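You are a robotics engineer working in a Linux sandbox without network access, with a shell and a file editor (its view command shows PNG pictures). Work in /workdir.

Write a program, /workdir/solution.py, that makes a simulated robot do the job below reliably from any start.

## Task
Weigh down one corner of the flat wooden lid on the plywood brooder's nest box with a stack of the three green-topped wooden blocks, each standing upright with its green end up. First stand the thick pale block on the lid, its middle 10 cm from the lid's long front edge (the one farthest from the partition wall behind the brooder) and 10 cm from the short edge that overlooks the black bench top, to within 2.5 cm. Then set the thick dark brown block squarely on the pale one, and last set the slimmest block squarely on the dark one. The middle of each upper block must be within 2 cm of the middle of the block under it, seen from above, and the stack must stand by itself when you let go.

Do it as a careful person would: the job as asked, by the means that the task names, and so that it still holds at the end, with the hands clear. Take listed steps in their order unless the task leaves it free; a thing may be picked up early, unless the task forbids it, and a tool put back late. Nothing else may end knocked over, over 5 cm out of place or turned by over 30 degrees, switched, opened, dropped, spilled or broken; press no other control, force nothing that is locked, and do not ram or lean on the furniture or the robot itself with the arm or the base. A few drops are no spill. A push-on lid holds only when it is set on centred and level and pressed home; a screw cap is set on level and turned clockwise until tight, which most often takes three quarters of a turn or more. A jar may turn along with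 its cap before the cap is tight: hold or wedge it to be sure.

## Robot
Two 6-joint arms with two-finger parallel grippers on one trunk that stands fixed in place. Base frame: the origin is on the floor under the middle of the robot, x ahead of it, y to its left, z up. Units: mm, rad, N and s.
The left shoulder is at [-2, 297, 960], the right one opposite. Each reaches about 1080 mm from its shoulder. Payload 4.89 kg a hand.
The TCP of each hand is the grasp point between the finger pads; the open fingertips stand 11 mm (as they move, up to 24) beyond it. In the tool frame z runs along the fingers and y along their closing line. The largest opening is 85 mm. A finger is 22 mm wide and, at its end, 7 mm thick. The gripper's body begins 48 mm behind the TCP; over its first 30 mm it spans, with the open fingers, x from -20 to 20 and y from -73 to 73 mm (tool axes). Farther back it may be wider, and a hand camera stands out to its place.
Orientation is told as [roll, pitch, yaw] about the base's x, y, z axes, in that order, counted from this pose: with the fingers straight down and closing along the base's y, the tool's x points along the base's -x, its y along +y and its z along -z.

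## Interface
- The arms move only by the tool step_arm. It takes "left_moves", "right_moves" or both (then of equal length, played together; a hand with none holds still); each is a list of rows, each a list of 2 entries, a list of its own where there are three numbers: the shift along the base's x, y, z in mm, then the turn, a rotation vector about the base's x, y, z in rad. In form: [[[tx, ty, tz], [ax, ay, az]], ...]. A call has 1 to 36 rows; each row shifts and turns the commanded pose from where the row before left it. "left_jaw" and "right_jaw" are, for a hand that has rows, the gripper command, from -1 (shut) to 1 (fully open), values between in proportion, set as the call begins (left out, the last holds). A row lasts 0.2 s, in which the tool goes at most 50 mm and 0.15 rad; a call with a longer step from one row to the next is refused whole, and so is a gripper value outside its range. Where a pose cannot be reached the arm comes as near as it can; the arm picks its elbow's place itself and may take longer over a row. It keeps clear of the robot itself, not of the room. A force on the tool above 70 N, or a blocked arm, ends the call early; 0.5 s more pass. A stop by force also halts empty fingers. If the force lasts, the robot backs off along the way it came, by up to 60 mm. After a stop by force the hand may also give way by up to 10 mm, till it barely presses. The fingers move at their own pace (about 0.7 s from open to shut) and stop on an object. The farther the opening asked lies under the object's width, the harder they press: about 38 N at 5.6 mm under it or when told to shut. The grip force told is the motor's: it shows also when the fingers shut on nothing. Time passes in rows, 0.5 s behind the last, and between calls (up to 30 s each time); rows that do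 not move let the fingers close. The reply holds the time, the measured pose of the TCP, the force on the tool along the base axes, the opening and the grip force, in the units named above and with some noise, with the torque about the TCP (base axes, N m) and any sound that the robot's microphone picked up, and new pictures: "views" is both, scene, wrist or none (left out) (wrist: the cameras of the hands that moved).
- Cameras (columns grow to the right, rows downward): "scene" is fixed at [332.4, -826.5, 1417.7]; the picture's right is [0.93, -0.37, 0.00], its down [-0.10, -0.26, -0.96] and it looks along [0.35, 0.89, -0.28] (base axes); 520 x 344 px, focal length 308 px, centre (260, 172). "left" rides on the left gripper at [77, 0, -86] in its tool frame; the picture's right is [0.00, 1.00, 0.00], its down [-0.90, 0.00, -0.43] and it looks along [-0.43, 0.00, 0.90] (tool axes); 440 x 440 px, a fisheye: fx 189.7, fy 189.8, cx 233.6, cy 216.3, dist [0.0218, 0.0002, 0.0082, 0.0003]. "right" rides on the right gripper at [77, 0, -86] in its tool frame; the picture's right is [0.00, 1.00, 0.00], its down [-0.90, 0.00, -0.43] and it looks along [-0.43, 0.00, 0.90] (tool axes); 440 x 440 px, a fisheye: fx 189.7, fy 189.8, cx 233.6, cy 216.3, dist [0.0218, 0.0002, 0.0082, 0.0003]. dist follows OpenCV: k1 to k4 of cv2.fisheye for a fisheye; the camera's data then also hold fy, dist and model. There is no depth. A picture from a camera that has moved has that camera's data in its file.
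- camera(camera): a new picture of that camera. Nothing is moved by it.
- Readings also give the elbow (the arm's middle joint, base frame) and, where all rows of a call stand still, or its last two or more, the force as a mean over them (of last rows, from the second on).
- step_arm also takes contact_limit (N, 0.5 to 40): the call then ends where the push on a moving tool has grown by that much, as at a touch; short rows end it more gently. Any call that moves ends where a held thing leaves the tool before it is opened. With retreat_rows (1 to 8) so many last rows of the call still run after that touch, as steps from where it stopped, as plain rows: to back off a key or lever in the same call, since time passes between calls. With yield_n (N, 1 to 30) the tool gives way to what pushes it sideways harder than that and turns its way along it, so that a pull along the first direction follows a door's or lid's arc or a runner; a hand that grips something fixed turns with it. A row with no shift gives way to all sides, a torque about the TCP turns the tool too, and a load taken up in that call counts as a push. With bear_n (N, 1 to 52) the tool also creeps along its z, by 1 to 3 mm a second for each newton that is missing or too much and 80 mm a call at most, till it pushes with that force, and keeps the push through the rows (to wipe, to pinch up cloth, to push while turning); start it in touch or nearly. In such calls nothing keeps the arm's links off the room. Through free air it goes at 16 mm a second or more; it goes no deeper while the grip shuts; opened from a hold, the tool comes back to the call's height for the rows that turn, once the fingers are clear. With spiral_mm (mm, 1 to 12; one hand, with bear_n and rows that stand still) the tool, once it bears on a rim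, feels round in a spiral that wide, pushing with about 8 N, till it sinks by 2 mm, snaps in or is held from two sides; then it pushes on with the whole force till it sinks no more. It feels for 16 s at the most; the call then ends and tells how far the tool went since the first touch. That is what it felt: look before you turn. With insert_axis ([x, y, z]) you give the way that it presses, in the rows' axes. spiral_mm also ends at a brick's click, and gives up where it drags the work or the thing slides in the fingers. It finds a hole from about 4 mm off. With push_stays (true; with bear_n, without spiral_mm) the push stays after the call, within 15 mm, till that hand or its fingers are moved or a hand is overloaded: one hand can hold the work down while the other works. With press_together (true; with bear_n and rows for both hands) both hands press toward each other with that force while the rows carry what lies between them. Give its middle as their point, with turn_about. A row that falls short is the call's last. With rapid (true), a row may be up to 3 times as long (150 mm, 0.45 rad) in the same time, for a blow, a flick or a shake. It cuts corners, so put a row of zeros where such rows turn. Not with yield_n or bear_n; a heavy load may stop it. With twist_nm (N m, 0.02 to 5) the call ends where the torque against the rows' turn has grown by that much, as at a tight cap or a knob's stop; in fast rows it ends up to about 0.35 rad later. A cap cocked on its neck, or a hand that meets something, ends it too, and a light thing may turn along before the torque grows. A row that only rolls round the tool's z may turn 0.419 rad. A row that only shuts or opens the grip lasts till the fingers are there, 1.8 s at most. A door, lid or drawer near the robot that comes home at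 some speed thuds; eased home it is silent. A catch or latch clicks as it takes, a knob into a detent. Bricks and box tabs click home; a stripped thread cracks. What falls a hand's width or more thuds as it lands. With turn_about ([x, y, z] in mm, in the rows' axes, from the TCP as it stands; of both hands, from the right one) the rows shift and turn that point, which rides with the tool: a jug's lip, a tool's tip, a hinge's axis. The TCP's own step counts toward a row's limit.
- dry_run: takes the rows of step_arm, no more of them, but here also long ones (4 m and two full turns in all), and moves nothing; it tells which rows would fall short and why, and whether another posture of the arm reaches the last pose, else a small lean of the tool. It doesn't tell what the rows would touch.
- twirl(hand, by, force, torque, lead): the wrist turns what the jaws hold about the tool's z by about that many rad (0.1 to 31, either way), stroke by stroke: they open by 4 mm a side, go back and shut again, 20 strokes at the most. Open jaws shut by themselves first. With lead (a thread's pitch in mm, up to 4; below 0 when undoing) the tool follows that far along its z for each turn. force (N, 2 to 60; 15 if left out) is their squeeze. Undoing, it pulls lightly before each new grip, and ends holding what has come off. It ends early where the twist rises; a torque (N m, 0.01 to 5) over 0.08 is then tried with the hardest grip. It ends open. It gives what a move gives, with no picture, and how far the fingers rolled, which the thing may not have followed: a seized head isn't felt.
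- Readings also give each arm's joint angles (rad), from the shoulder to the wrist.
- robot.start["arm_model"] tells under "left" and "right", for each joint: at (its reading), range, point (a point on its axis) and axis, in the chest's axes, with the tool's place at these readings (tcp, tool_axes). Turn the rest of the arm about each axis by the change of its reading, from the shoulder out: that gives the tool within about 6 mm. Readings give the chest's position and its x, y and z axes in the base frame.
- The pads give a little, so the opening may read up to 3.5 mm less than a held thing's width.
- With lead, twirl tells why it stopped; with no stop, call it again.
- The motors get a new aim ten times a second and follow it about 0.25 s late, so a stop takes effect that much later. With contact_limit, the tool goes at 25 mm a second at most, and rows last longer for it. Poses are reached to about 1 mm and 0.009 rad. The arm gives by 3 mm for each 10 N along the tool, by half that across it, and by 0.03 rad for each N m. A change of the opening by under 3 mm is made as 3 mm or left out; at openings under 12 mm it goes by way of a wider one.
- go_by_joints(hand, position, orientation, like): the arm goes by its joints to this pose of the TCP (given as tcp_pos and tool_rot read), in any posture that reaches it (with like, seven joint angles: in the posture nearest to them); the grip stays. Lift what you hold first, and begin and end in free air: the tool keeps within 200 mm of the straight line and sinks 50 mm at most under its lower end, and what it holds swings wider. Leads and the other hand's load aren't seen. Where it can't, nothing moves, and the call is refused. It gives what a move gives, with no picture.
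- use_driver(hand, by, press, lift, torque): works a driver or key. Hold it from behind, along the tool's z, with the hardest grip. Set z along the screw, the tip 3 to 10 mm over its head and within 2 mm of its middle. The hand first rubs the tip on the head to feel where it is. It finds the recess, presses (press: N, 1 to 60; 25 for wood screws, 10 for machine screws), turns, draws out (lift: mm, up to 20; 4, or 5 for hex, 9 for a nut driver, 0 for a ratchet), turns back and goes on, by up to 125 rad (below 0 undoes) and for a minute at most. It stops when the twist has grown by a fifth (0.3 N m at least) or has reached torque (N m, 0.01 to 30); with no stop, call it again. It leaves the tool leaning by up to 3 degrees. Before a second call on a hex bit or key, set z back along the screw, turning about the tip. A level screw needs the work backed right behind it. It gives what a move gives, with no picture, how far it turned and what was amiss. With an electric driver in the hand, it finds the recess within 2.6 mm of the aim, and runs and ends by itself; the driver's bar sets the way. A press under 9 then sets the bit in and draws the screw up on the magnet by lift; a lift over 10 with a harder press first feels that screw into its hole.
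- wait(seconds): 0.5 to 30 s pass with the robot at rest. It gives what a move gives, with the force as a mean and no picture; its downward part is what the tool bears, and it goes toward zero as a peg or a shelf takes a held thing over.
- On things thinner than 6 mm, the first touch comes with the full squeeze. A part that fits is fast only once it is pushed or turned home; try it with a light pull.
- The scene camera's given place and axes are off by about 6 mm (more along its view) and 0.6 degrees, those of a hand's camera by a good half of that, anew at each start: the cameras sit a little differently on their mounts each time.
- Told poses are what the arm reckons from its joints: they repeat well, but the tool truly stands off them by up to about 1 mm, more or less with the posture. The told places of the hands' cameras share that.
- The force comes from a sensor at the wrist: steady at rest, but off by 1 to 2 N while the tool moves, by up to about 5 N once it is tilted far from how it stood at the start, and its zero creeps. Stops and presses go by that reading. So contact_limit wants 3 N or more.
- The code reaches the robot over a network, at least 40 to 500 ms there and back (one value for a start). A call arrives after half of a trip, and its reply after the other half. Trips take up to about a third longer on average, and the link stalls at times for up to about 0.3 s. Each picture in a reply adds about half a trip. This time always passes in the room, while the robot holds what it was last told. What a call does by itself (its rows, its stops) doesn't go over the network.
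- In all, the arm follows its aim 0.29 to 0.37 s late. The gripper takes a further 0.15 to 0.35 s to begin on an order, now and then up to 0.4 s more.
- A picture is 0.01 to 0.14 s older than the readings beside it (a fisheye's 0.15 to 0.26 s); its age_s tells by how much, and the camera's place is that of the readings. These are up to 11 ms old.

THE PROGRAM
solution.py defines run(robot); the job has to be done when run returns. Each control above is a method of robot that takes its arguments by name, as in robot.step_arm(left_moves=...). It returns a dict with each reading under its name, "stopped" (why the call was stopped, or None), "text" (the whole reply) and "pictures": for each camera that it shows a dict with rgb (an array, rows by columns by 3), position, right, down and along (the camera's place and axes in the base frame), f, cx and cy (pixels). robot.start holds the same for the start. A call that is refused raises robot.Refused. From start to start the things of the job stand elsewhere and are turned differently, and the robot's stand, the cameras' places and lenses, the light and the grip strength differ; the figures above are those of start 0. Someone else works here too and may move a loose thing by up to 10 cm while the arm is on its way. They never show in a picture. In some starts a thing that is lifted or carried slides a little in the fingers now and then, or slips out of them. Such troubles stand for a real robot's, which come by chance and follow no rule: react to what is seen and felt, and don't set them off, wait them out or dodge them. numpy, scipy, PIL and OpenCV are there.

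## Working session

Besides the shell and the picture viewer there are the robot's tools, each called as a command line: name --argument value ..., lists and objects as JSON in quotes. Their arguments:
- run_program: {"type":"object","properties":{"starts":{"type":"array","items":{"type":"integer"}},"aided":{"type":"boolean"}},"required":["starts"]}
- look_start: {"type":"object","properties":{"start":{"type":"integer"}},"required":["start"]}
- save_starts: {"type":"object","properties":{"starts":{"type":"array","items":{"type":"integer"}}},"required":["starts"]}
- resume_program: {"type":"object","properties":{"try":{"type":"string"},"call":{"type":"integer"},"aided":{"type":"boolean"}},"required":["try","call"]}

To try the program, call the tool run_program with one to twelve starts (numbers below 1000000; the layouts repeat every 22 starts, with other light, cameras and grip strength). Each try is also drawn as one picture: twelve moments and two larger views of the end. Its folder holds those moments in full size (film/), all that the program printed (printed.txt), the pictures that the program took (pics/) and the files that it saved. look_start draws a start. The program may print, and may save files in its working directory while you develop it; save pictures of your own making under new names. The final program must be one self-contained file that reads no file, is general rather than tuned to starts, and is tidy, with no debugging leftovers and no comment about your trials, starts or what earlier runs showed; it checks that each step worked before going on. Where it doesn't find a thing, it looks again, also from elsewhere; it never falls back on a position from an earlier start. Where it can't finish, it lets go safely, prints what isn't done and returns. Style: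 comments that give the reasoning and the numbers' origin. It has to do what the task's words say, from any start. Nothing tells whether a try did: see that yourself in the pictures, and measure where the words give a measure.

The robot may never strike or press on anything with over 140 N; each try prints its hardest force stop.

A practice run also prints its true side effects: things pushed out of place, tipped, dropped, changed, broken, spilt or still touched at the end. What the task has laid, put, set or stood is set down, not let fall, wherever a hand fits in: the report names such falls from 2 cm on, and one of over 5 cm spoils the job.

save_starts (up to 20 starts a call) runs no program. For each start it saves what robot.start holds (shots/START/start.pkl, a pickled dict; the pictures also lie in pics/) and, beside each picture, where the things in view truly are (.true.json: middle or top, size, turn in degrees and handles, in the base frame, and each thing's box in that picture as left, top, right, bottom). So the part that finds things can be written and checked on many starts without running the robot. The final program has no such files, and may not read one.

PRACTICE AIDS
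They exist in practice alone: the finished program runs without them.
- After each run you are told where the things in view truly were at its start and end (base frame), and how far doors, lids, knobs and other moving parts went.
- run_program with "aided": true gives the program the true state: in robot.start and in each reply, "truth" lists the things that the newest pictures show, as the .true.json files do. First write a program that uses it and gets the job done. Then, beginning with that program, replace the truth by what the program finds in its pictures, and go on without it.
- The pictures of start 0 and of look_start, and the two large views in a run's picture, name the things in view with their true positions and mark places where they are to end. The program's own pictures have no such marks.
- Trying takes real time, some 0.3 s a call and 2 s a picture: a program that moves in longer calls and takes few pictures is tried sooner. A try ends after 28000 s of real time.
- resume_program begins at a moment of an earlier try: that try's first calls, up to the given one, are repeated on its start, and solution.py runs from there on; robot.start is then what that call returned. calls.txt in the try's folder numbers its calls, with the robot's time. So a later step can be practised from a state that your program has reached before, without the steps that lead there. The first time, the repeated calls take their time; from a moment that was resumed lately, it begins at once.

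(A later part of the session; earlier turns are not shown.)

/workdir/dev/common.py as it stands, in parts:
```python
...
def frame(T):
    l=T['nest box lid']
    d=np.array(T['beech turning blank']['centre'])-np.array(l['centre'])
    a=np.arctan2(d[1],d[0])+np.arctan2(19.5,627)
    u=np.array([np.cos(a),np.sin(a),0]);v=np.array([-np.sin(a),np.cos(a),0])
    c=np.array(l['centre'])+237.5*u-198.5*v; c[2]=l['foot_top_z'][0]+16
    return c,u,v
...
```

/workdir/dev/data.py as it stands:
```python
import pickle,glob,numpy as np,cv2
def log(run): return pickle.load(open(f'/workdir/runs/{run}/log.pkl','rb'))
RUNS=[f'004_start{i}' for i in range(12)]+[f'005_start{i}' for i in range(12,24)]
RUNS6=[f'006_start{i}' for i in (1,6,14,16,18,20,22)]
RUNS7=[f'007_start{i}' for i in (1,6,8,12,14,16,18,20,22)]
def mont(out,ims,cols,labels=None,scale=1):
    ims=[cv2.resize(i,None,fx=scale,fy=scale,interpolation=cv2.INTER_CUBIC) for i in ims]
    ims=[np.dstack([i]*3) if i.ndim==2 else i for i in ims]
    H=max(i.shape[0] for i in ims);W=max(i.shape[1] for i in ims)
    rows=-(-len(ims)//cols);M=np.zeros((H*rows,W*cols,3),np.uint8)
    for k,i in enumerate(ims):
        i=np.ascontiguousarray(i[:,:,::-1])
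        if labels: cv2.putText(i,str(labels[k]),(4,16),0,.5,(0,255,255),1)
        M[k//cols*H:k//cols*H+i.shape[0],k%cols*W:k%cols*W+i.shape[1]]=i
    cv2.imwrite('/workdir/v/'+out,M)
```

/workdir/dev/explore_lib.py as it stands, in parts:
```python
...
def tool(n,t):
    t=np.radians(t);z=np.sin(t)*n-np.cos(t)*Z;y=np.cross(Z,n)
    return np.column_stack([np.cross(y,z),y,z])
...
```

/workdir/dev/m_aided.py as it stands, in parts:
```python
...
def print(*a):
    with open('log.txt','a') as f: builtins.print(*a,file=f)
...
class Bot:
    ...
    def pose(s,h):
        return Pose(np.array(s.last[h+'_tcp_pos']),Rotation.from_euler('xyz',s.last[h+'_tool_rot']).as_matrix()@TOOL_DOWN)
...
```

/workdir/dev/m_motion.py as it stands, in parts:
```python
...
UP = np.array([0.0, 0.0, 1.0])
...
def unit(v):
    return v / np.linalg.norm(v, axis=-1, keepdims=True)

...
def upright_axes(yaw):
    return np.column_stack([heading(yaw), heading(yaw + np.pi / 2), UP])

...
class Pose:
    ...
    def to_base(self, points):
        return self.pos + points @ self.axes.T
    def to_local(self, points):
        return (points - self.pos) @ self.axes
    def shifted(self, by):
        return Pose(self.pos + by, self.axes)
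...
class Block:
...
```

View /workdir/v/a.png

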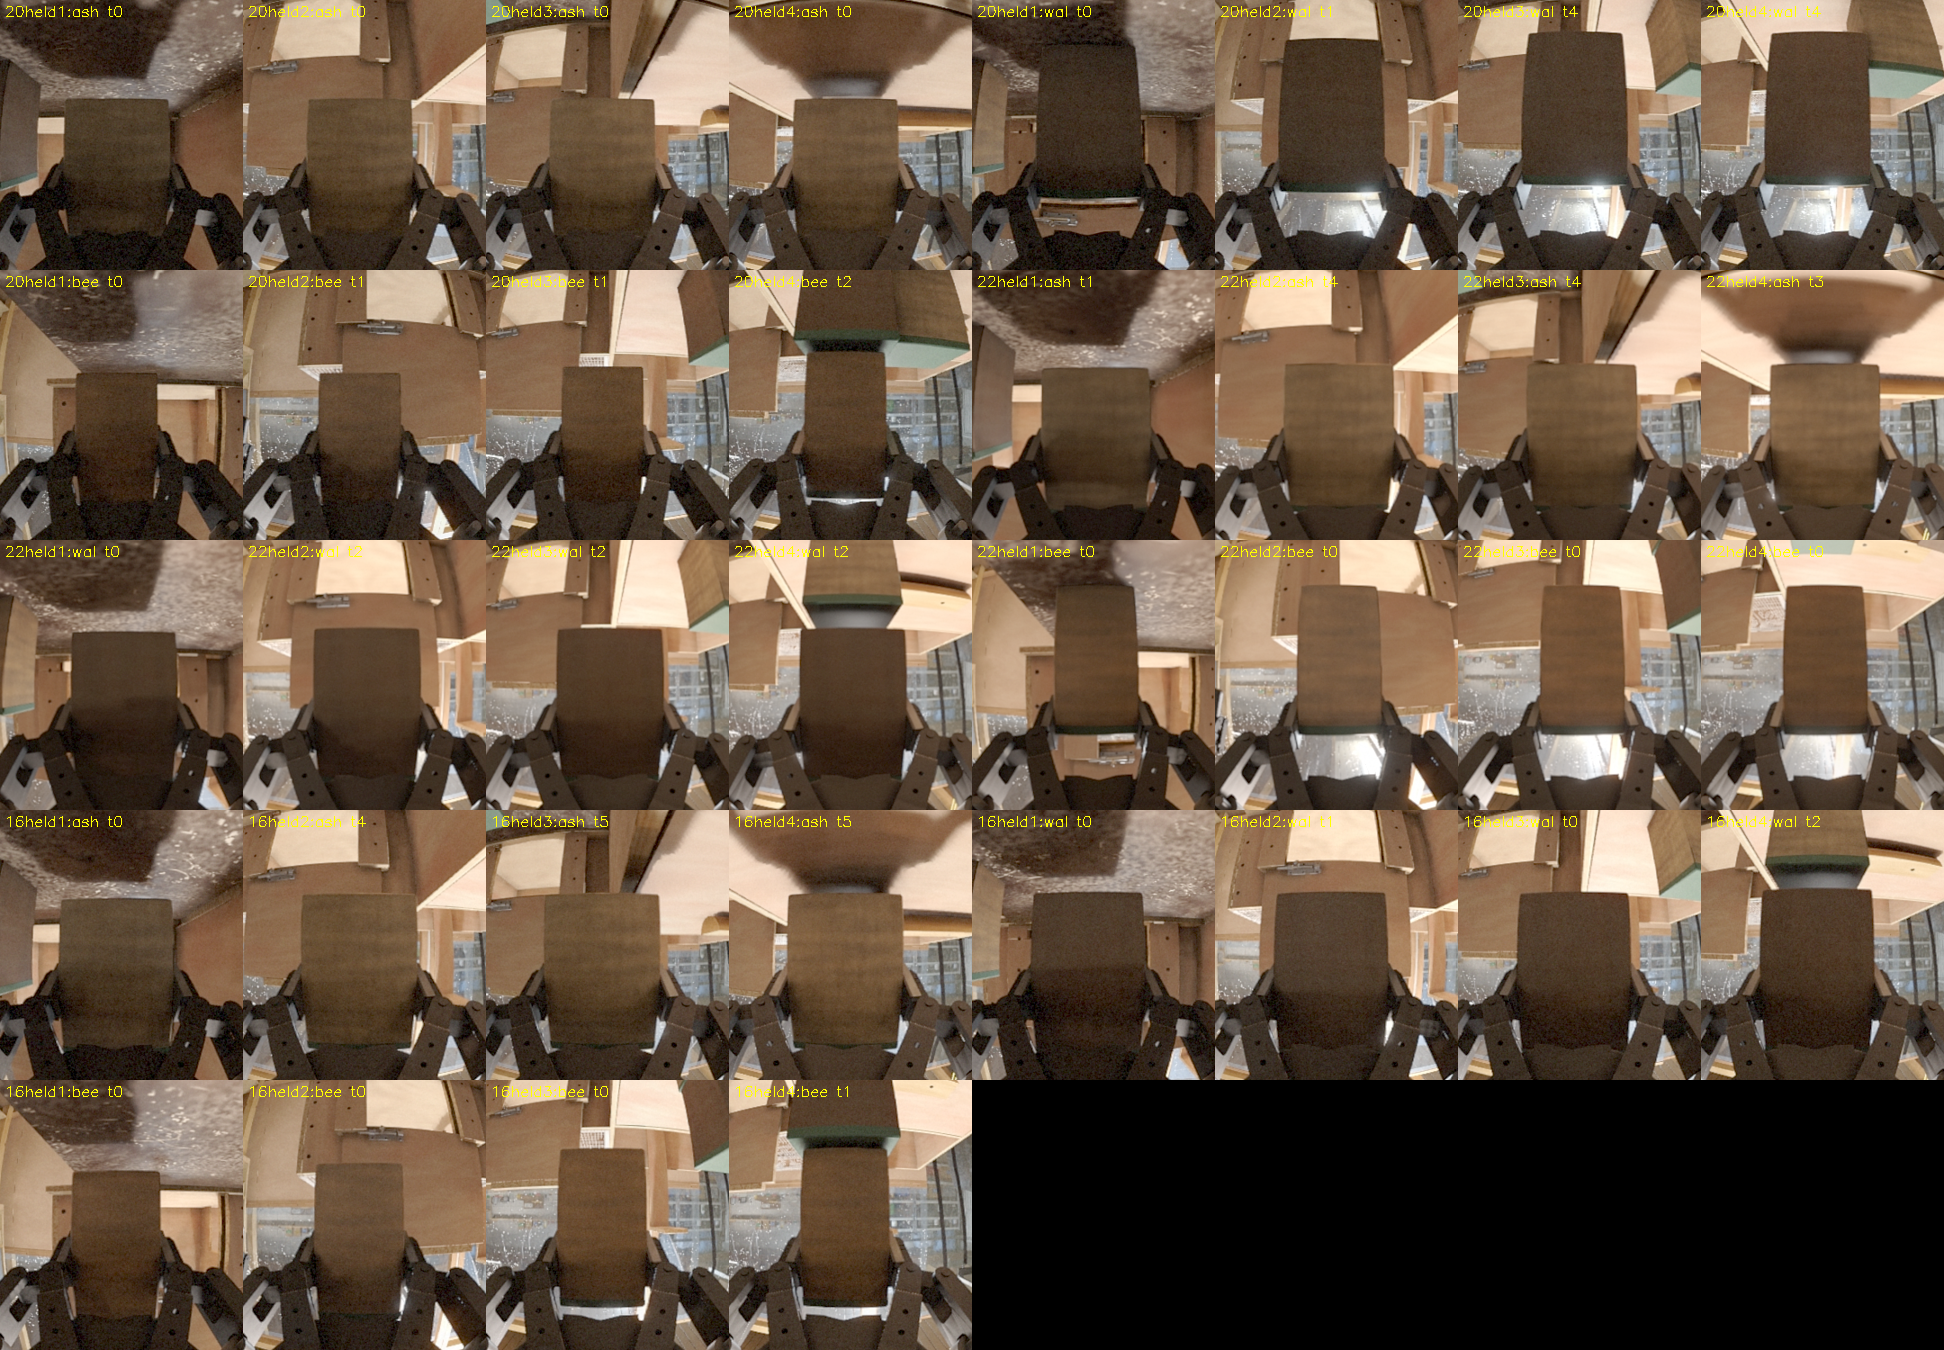

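View /workdir/v/b.png

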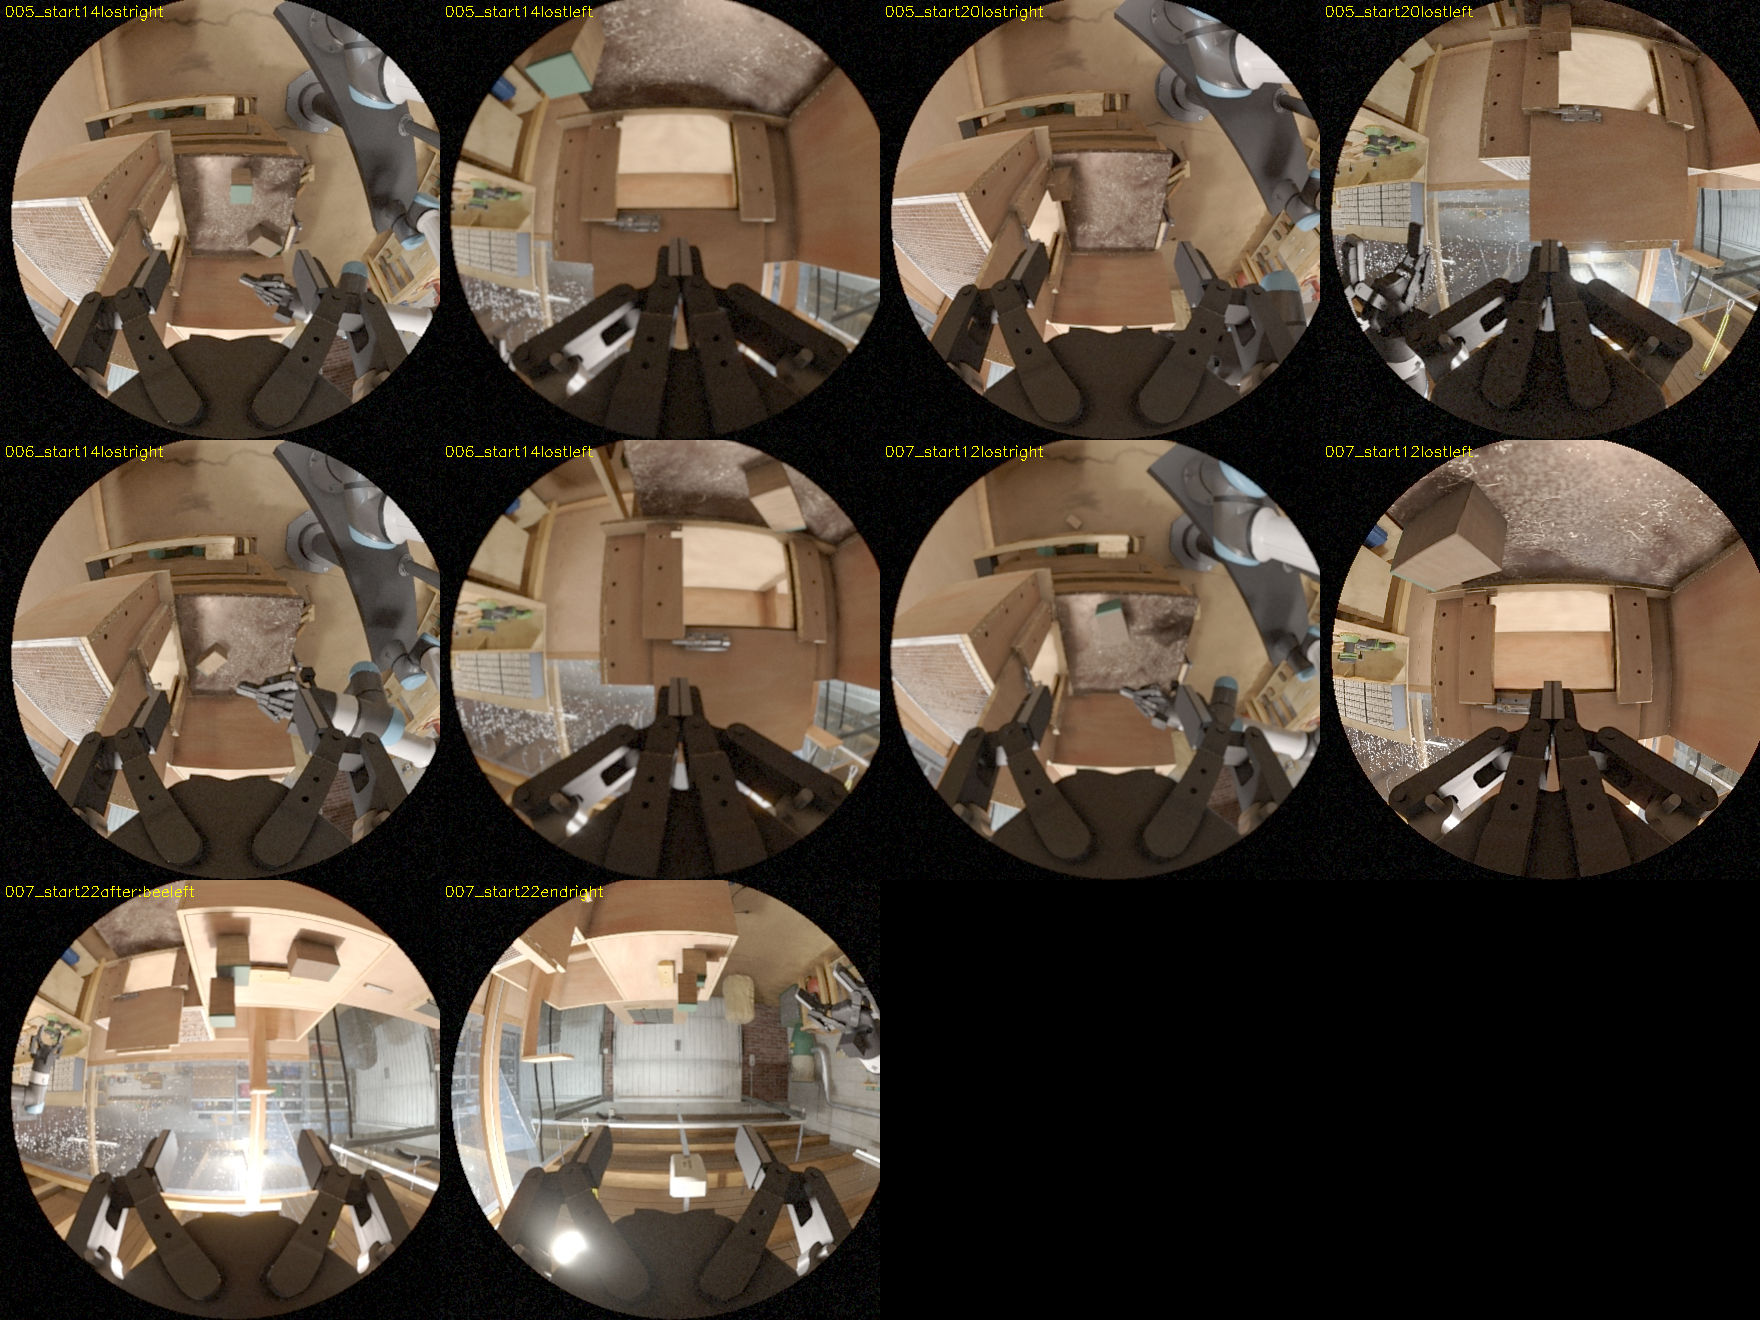

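```bash
cd /workdir/dev && cat > p1.py <<'E'
from m_motion import *
from data import *
from common import frame
from scipy.optimize import least_squares

class View:
    def __init__(self, picture):
        self.pose = Pose(np.array(picture["position"], float),
                         np.column_stack([picture[k] for k in ("right", "down", "along")]))
        self.focal = np.array([picture["f"], picture["fy"]])
        self.centre = np.array([picture["cx"], picture["cy"]])
        self.angles = np.linspace(0, 1.6, 321)
        self.radii = self.angles * np.polyval([*picture["dist"][::-1], 1], self.angles ** 2)
        self.raw = picture["rgb"]
        self.rgb = cv2.GaussianBlur(np.asarray(picture["rgb"], np.float32), (0, 0), 0.7)
    def project(self, points):
        local = self.pose.to_local(points)
        off = np.hypot(local[..., 0], local[..., 1]) + 1e-9
        radius = np.interp(np.arctan2(off, local[..., 2]), self.angles, self.radii)
        return self.centre + self.focal * local[..., :2] * (radius / off)[..., None]
    def rays(self, pixels):
        flat = (pixels - self.centre) / self.focal
        radius = np.linalg.norm(flat, axis=-1, keepdims=True) + 1e-9
        angle = np.interp(radius, self.radii, self.angles)
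        return np.concatenate([flat / radius * np.sin(angle), np.cos(angle)], -1) @ self.pose.axes.T
def sample(image, pixels):
    flat = pixels.reshape(-1, 2).astype(np.float32); n=len(flat)
    grid = np.resize(flat, (-(-n // 1024), 1024, 2))
    out = cv2.remap(image, grid, None, cv2.INTER_LINEAR, borderMode=cv2.BORDER_REPLICATE)
    return out.reshape(-1, *image.shape[2:])[:n].reshape(*pixels.shape[:-1], *image.shape[2:])
NAMES=['ash turning blank','walnut turning blank','beech turning blank']
def true_lid(T):
    c,u,v=frame(T);c[2]-=3;return Pose(c,np.column_stack([u,v,UP]))
def true_block(t):
    p=np.array(t['centre']);p[2]=t['foot_top_z'][1]
    return Block(Pose(p,upright_axes(np.radians(t['yaw']))),t['size'][0],t['size'][2])
E
cat > t1.py <<'E'
from p1 import *
np.set_printoptions(precision=2,suppress=True,linewidth=200)
# colours
for r in RUNS:
    L=log(r);row=[]
    for k in (0,1,4,6):
        e=L[k];V=View(e['pic']);B=true_block(e['truth'][NAMES[0]])
        row.append(np.round(sample(V.rgb,V.project(B.pose.pos[None]))[0]).astype(int))
    e=L[5];V=View(e['pic'])
    for n in NAMES[:2]:
        B=true_block(e['truth'][n]);P=B.pose.to_base(np.array([[x,-B.width/2,z] for x in(-20,0,20) for z in (-20,-40,-60,-80)]))
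        row.append(np.round(sample(V.rgb,V.project(P)).mean(0)).astype(int))
    print(r[9:],*row,e['pic']['f'],e['pic']['cx'],e['pic']['cy'],[e['truth'][n]['size'][::2] for n in NAMES])
# mean picture for the hand mask
ims=[np.max([e['pic']['rgb'] for e in log(r) if e['opening']>84 and e['cam']=='left'],0) for r in RUNS[:8]]
mont('a.png',ims,4)
E
python3 t1.py
```

```text
0 [ 92 106  86] [122 143 123] [117 136 119] [119 141 125] [51 35 19] [30 19 12] 189.7 233.6 216.3 [[72.0, 103.0], [70.0, 108.0], [54.0, 101.0]]
1 [ 87 102  77] [127 141 121] [105 119 102] [115 133 115] [41 28 14] [24 15  8] 189.7 233.6 216.3 [[72.0, 103.0], [70.0, 108.0], [54.0, 101.0]]
2 [ 92 106  84] [118 131 116] [120 132 118] [123 138 124] [42 28 16] [25 15  9] 189.7 233.6 216.3 [[72.0, 103.0], [70.0, 108.0], [54.0, 101.0]]
3 [ 95 108  87] [107 124 112] [108 126 113] [103 124 112] [36 25 14] [23 15  9] 189.7 233.6 216.3 [[72.0, 103.0], [70.0, 108.0], [54.0, 101.0]]
4 [118 140 120] [110 125 106] [121 136 118] [122 140 122] [42 28 16] [21 13  7] 189.7 233.6 216.3 [[72.0, 103.0], [70.0, 108.0], [54.0, 101.0]]
5 [ 94 108  89] [107 129 111] [119 140 123] [113 135 120] [54 37 20] [33 21 12] 189.7 233.6 216.3 [[72.0, 103.0], [70.0, 108.0], [54.0, 101.0]]
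6 [ 99 111  91] [144 162 140] [145 161 142] [140 161 143] [61 42 25] [39 26 17] 189.7 233.6 216.3 [[72.0, 103.0], [70.0, 108.0], [54.0, 101.0]]
7 [79 95 76] [127 140 122] [122 136 118] [114 130 114] [50 32 16] [34 21 13] 189.7 233.6 216.3 [[72.0, 103.0], [70.0, 108.0], [54.0, 101.0]]
8 [108 124 103] [121 133 111] [114 125 106] [119 135 115] [42 27 14] [21 12  6] 189.7 233.6 216.3 [[72.0, 103.0], [70.0, 108.0], [54.0, 101.0]]
9 [ 87 102  86] [132 148 126] [123 137 118] [116 134 117] [57 39 21] [26 16  9] 189.7 233.6 216.3 [[72.0, 103.0], [70.0, 108.0], [54.0, 101.0]]
10 [84 99 79] [113 126 105] [119 132 112] [119 136 116] [52 34 18] [26 16  8] 189.7 233.6 216.3 [[72.0, 103.0], [70.0, 108.0], [54.0, 101.0]]
11 [106 120  98] [119 137 125] [115 132 119] [114 132 122] [53 37 23] [33 21 14] 189.7 233.6 216.3 [[72.0, 103.0], [70.0, 108.0], [54.0, 101.0]]
12 [ 96 109  91] [105 119  99] [107 119 101] [112 127 110] [52 33 18] [25 14  7] 189.7 233.6 216.3 [[72.0, 103.0], [70.0, 108.0], [54.0, 101.0]]
13 [84 95 75] [134 146 122] [130 141 119] [126 140 120] [57 37 20] [32 19 10] 189.7 233.6 216.3 [[72.0, 103.0], [70.0, 108.0], [54.0, 101.0]]
14 [107 122 102] [105 117  98] [109 122 103] [104 121 103] [47 31 16] [23 13  6] 189.7 233.6 216.3 [[72.0, 103.0], [70.0, 108.0], [54.0, 101.0]]
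15 [ 93 107  87] [130 142 120] [111 122 103] [124 140 120] [52 35 19] [25 15  7] 189.7 233.6 216.3 [[72.0, 103.0], [70.0, 108.0], [54.0, 101.0]]
16 [ 92 107  90] [125 138 119] [127 142 122] [110 127 109] [55 35 19] [34 20 11] 189.7 233.6 216.3 [[72.0, 103.0], [70.0, 108.0], [54.0, 101.0]]
17 [ 93 111  92] [122 136 114] [115 130 109] [113 131 111] [52 33 17] [30 17  8] 189.7 233.6 216.3 [[72.0, 103.0], [70.0, 108.0], [54.0, 101.0]]
18 [103 121 101] [135 150 127] [125 141 119] [128 147 126] [50 33 18] [27 17  9] 189.7 233.6 216.3 [[72.0, 103.0], [70.0, 108.0], [54.0, 101.0]]
19 [110 121  94] [140 156 135] [136 151 131] [130 147 129] [56 37 20] [33 20 11] 189.7 233.6 216.3 [[72.0, 103.0], [70.0, 108.0], [54.0, 101.0]]
20 [ 98 110  92] [102 117 100] [ 99 114  99] [101 118 104] [38 26 15] [25 16  9] 189.7 233.6 216.3 [[72.0, 103.0], [70.0, 108.0], [54.0, 101.0]]
21 [102 115  93] [112 123 103] [108 121 102] [114 130 111] [41 27 15] [27 16  9] 189.7 233.6 216.3 [[72.0, 103.0], [70.0, 108.0], [54.0, 101.0]]
22 [111 128 106] [132 143 119] [119 129 108] [124 137 116] [53 34 18] [34 20 12] 189.7 233.6 216.3 [[72.0, 103.0], [70.0, 108.0], [54.0, 101.0]]
23 [ 88 106  85] [130 138 117] [132 141 120] [116 126 109] [55 36 19] [31 18 10] 189.7 233.6 216.3 [[72.0, 103.0], [70.0, 108.0], [54.0, 101.0]]
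```

View /workdir/v/a.png

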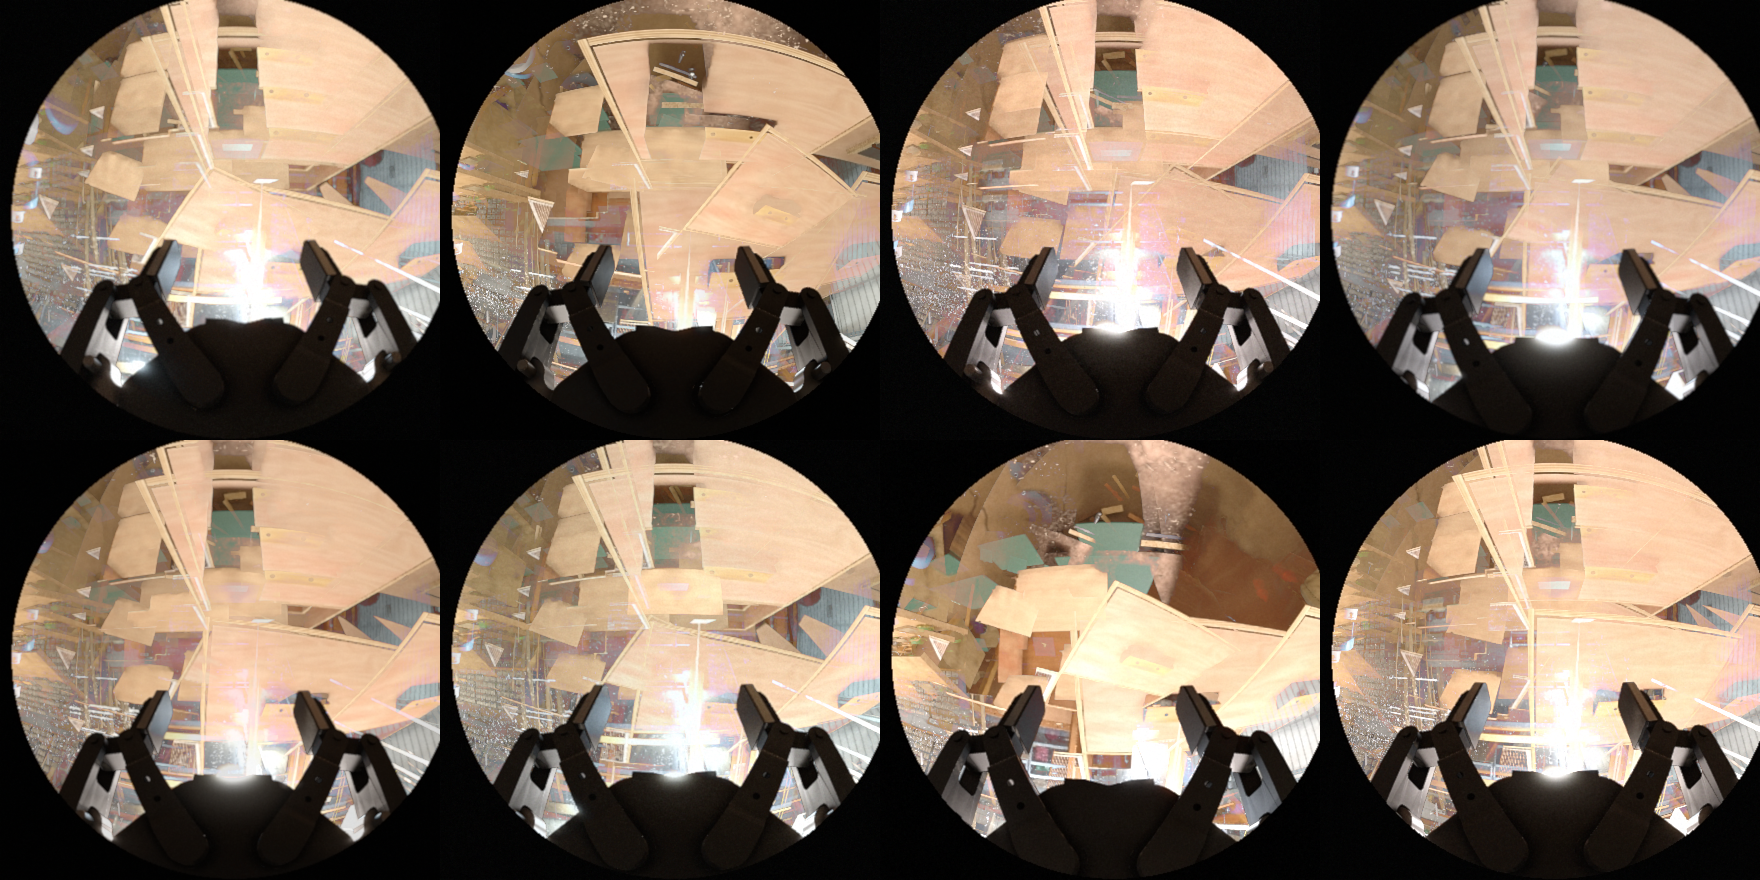

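```bash
cd /workdir/dev && cat > p2.py <<'E'
from p1 import *
GREENER=np.array([-.85,1,0]);BRIGHTER=np.full(3,1/3)

def in_sight(view,points):
    local=view.pose.to_local(points)
    near_axis=local[...,2]>np.cos(np.radians(63))*np.linalg.norm(local,axis=-1)
    eye=view.tool.to_local(view.pose.pos);ray=view.tool.to_local(points)-eye
    hidden=np.zeros(points.shape[:-1],bool)
    for x in (15,-15):
        share=(x-eye[0])/np.minimum(ray[...,0],-1e-6)
        y,z=np.abs(eye[1]+share*ray[...,1]),eye[2]+share*ray[...,2]
        h=view.opening/2
        hidden|=(share<1)&(z<np.interp(y,[h-25,h-4,h-3,h+11,h+12,75,90],[-48,-20,20,20,-8,-20,-100]))
    return near_axis&~hidden

def rectangle(centre,a,b,spacing=3.):
    """(3,N,3): points, points 1 mm on along the edge, points 1 mm inward. Faces along a x b."""
    centre,a,b=(np.array(x,float) for x in (centre,a,b));parts=[]
    for out,along in ((a,b),(b,-a),(-a,-b),(-b,a)):
        share=np.linspace(-.88,.88,int(2*np.linalg.norm(along)/spacing)+1)[:,None]
        p=centre+out+share*along
        parts.append(np.stack([p,p+unit(along),p-unit(out)]))
    return np.concatenate(parts,1)
def cuboid(centre,half,spacing=3.):
    h=np.diag(half)
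    return np.concatenate([rectangle(centre+s*h[k],s*h[k-2],h[k-1],spacing) for k in range(3) for s in (1,-1)],1)
def edge_pixels(view,outline):
    p,on,inward=view.project(outline)
    t=unit(on-p);n=np.stack([t[...,1],-t[...,0]],-1)
    return p,n,(np.sum(n*(inward-p),-1)>0)&in_sight(view,outline[0])
def fit_outline(views,model,spread,colour,reaches):
    x=np.zeros(len(spread));spread=np.array(spread,float)
    for reach in reaches:
        found=[];offs=np.arange(-reach-1,reach+1.01,.25)
        for view in views:
            p,n,seen=edge_pixels(view,model(x*spread));p,n=p[seen],n[seen]
            if not seen.any(): continue
            prof=sample(view.rgb,p[:,None]+offs[:,None]*n[:,None])
            step=prof[:,8:]-prof[:,:-8]
            step=np.linalg.norm(step,axis=-1) if colour is None else step@colour
            k=step.argmax(1);s=step.max(1)
            good=(k>0)&(k<step.shape[1]-1)
            found.append((view,seen,p+offs[k+4,None]*n,n,good*np.clip(s/12,0,1)))
        def misses(x):
            pts=model(x*spread)[0]
            return np.concatenate([w*np.sum((v.project(pts[seen])-q)*n,1) for v,seen,q,n,w in found])
        def cost(x):
            m=misses(x);c=reach/4
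            return np.concatenate([m/(1+(m/c)**2)**.4,x])
        x=least_squares(cost,x,method='lm',xtol=1e-3,diff_step=None).x
    w=np.concatenate([f[4] for f in found])
    return x*spread,np.mean((w>.4)&(np.abs(misses(x))<w*1.0))
FING=np.concatenate([cuboid((0,46*s,-7),(11,3.5,18),2) for s in (1,-1)],1);FING=FING[:,FING[0,:,2]>-10]
def view(e,shift=np.zeros(3)):
    V=View(e['pic']);V.tool=Pose(*e['tool']);V.opening=e['opening'];V.pose=V.pose.shifted(V.tool.axes@shift);return V
def calibrate(views):
    import copy
    V=copy.copy(views[-1]);V.rgb=np.max([v.rgb for v in views],0);tool=V.tool;V.tool=tool.shifted(-1000*tool.axes[:,0]*-1)
    V.tool=Pose(V.pose.pos-5000*tool.axes[:,0],tool.axes)
    x,q=fit_outline([V],lambda x:tool.to_base(FING-x),(5,5,5),-BRIGHTER,(10,6,3,2))
    return x,q,V
def draw(V,outline,scale=3,im=None,col=(255,0,255)):
    if im is None: im=cv2.resize((255*(np.clip(V.rgb,0,255)/255)**.6).astype(np.uint8),None,fx=scale,fy=scale,interpolation=cv2.INTER_CUBIC)
    p,n,seen=edge_pixels(V,outline)
    for a in p[seen]: cv2.circle(im,tuple(np.round((a+.5)*scale-.5).astype(int).tolist()),1 if scale>1 else 0,col,-1)
    return im
def nudged(pose,x,y,z,yaw):
    return Pose(pose.pos+(x,y,z),upright_axes(yaw)@pose.axes)
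E
cat > t2.py <<'E'
from p2 import *
import copy
np.set_printoptions(precision=1,suppress=True,linewidth=200,floatmode='fixed',sign=' ')
ims=[];D=[]
for r in RUNS:
    L=log(r);E=[e for e in L if e['cam']=='left' and e['tag'][:3] in('s1','s2','s3','far','nea','aft')]
    x,q,V=calibrate([view(e) for e in E[:3]])
    ims.append(draw(V,Pose(*E[2]['tool']).to_base(FING-x))[660:960,390:1020])
    # true offset: one translation + rotation for all views
    errs={}
    for sh,nm in((np.zeros(3),'raw'),(x,'cal')):
        out=[]
        for e in E:
            if e['tag'][:4]!='near':continue
            B=true_block(e['truth'][[n for n in NAMES if n[:3]==e['tag'][-3:]][0]]);h=B.width/2;R=rectangle((0,0,0),(h,0,0),(0,h,0))
            y,qq=fit_outline([view(e,sh)],lambda p:nudged(B.pose,*p).to_base(R),(20,20,20,.3),GREENER,(10,4,2))
            out.append([*(y[:3]@true_lid(L[0]['truth']).axes),np.degrees(y[3]),qq])
        errs[nm]=np.mean(out,0)
    D.append([*errs['raw'],*errs['cal']])
    print(r[9:].ljust(2),x,round(q,2),errs['raw'],errs['cal'])
print(np.mean(D,0),np.std(D,0))
mont('a.png',ims[:12],3)
E
time python3 t2.py
```

```text
0  [-1.3 -3.6 -4.0] 0.57 [-5.5  4.0 -4.5  0.0  0.9] [-1.9  1.1 -1.6  0.1  0.9]
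1  [ 1.5  0.3 -2.2] 0.54 [-0.4  4.6 -1.6  0.0  1.0] [-0.7  1.9 -1.8 -0.0  1.0]
2  [ 2.9 -1.7 -2.4] 0.62 [-2.2  5.6  0.4  0.3  0.9] [-0.5  2.1 -1.1  0.2  0.9]
3  [-1.2 -0.5  4.2] 0.52 [-1.0 -3.0 -1.0 -0.1  1.0] [-0.4  1.3 -1.9 -0.0  0.9]
4  [ 3.1  2.0  1.2] 0.57 [ 1.1  2.4  1.6 -0.1  1.0] [-0.9  2.1 -1.7 -0.1  1.0]
5  [-3.3  1.2  2.0] 0.62 [ 1.4 -2.7 -3.4  0.0  0.9] [ 0.2  0.6 -1.4  0.0  0.9]
6  [-5.5  2.8  7.4] 0.59 [ 4.0 -8.0 -3.3 -0.4  0.9] [ 1.2  1.3 -2.4 -0.3  0.9]
7  [-5.0  0.6  3.7] 0.58 [-0.5 -4.3 -3.9  0.0  0.9] [-1.1  1.2 -1.1 -0.0  0.9]
8  [ 0.5 -0.6 -4.1] 0.61 [-1.4  5.2 -3.6  0.4  1.0] [-0.8  1.3 -2.3  0.4  1.0]
9  [-0.7  4.7  2.9] 0.61 [ 4.5 -0.4 -0.8 -0.4  1.0] [-0.2  2.6 -1.5 -0.4  1.0]
10 [-5.2  2.6 -0.2] 0.56 [ 2.1 -1.0 -6.0 -0.7  1.0] [-0.5  1.2 -1.3 -0.8  1.0]
11 [ 0.0  4.9  6.7] 0.59 [ 6.4 -4.9  1.5 -0.9  1.0] [ 1.5  1.1 -1.6 -0.9  1.0]
12 [-1.7  1.7  7.4] 0.57 [ 1.8 -5.6  0.2  0.6  1.0] [ 0.2  1.8 -1.6  0.5  1.0]
13 [-4.2 -0.7  2.4] 0.61 [-0.8 -3.3 -4.5  0.4  1.0] [-0.1  0.8 -1.8  0.4  1.0]
14 [-4.0 -2.3  7.7] 0.54 [-2.4 -8.1 -2.2  0.5  1.0] [ 0.0  0.4 -2.6  0.6  1.0]
15 [-2.5 -0.7  2.9] 0.59 [-0.9 -1.2 -2.7  0.3  0.9] [-0.3  2.4 -1.7  0.4  1.0]
16 [-2.3  3.3  2.1] 0.6 [ 4.2 -2.1 -3.1  0.2  1.0] [ 0.9  0.8 -2.2  0.3  1.0]
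17 [-1.1  1.7 -0.5] 0.42 [ 5.6 -5.6 -3.3 -0.6  0.9] [ 3.9 -5.6 -2.1 -0.6  1.0]
18 [-6.4 -2.2  5.0] 0.58 [-1.7 -6.4 -5.4 -0.4  1.0] [ 0.6  1.2 -2.5 -0.3  1.0]
19 [ 0.4  2.6  2.6] 0.57 [ 1.6 -0.7 -1.0 -0.1  0.9] [-1.1  1.4 -2.5 -0.2  0.9]
20 [ 5.4  4.0 -5.1] 0.58 [ 3.7  9.9  1.4 -0.5  0.9] [-0.3  2.9 -1.2 -0.5  0.9]
21 [ 4.4  1.7 -1.9] 0.61 [ 1.2  6.4  1.3 -0.5  0.9] [-0.5  2.8 -1.8 -0.5  0.9]
22 [ 3.1 -2.0 -1.7] 0.61 [-0.9  4.0  0.7 -0.2  1.0] [ 1.1  1.0 -1.2 -0.2  1.0]
23 [-0.3 -0.1 -0.1] 0.53 [ 0.4  1.9 -2.9  0.1  0.9] [ 0.4  2.0 -2.5  0.1  0.9]
[ 0.8 -0.6 -1.9 -0.1  1.0  0.0  1.2 -1.8 -0.1  1.0] [ 2.8  4.8  2.3  0.4  0.0  1.1  1.6  0.5  0.4  0.0]
real	0m2.454s
user	0m2.410s
sys	0m0.224s
```

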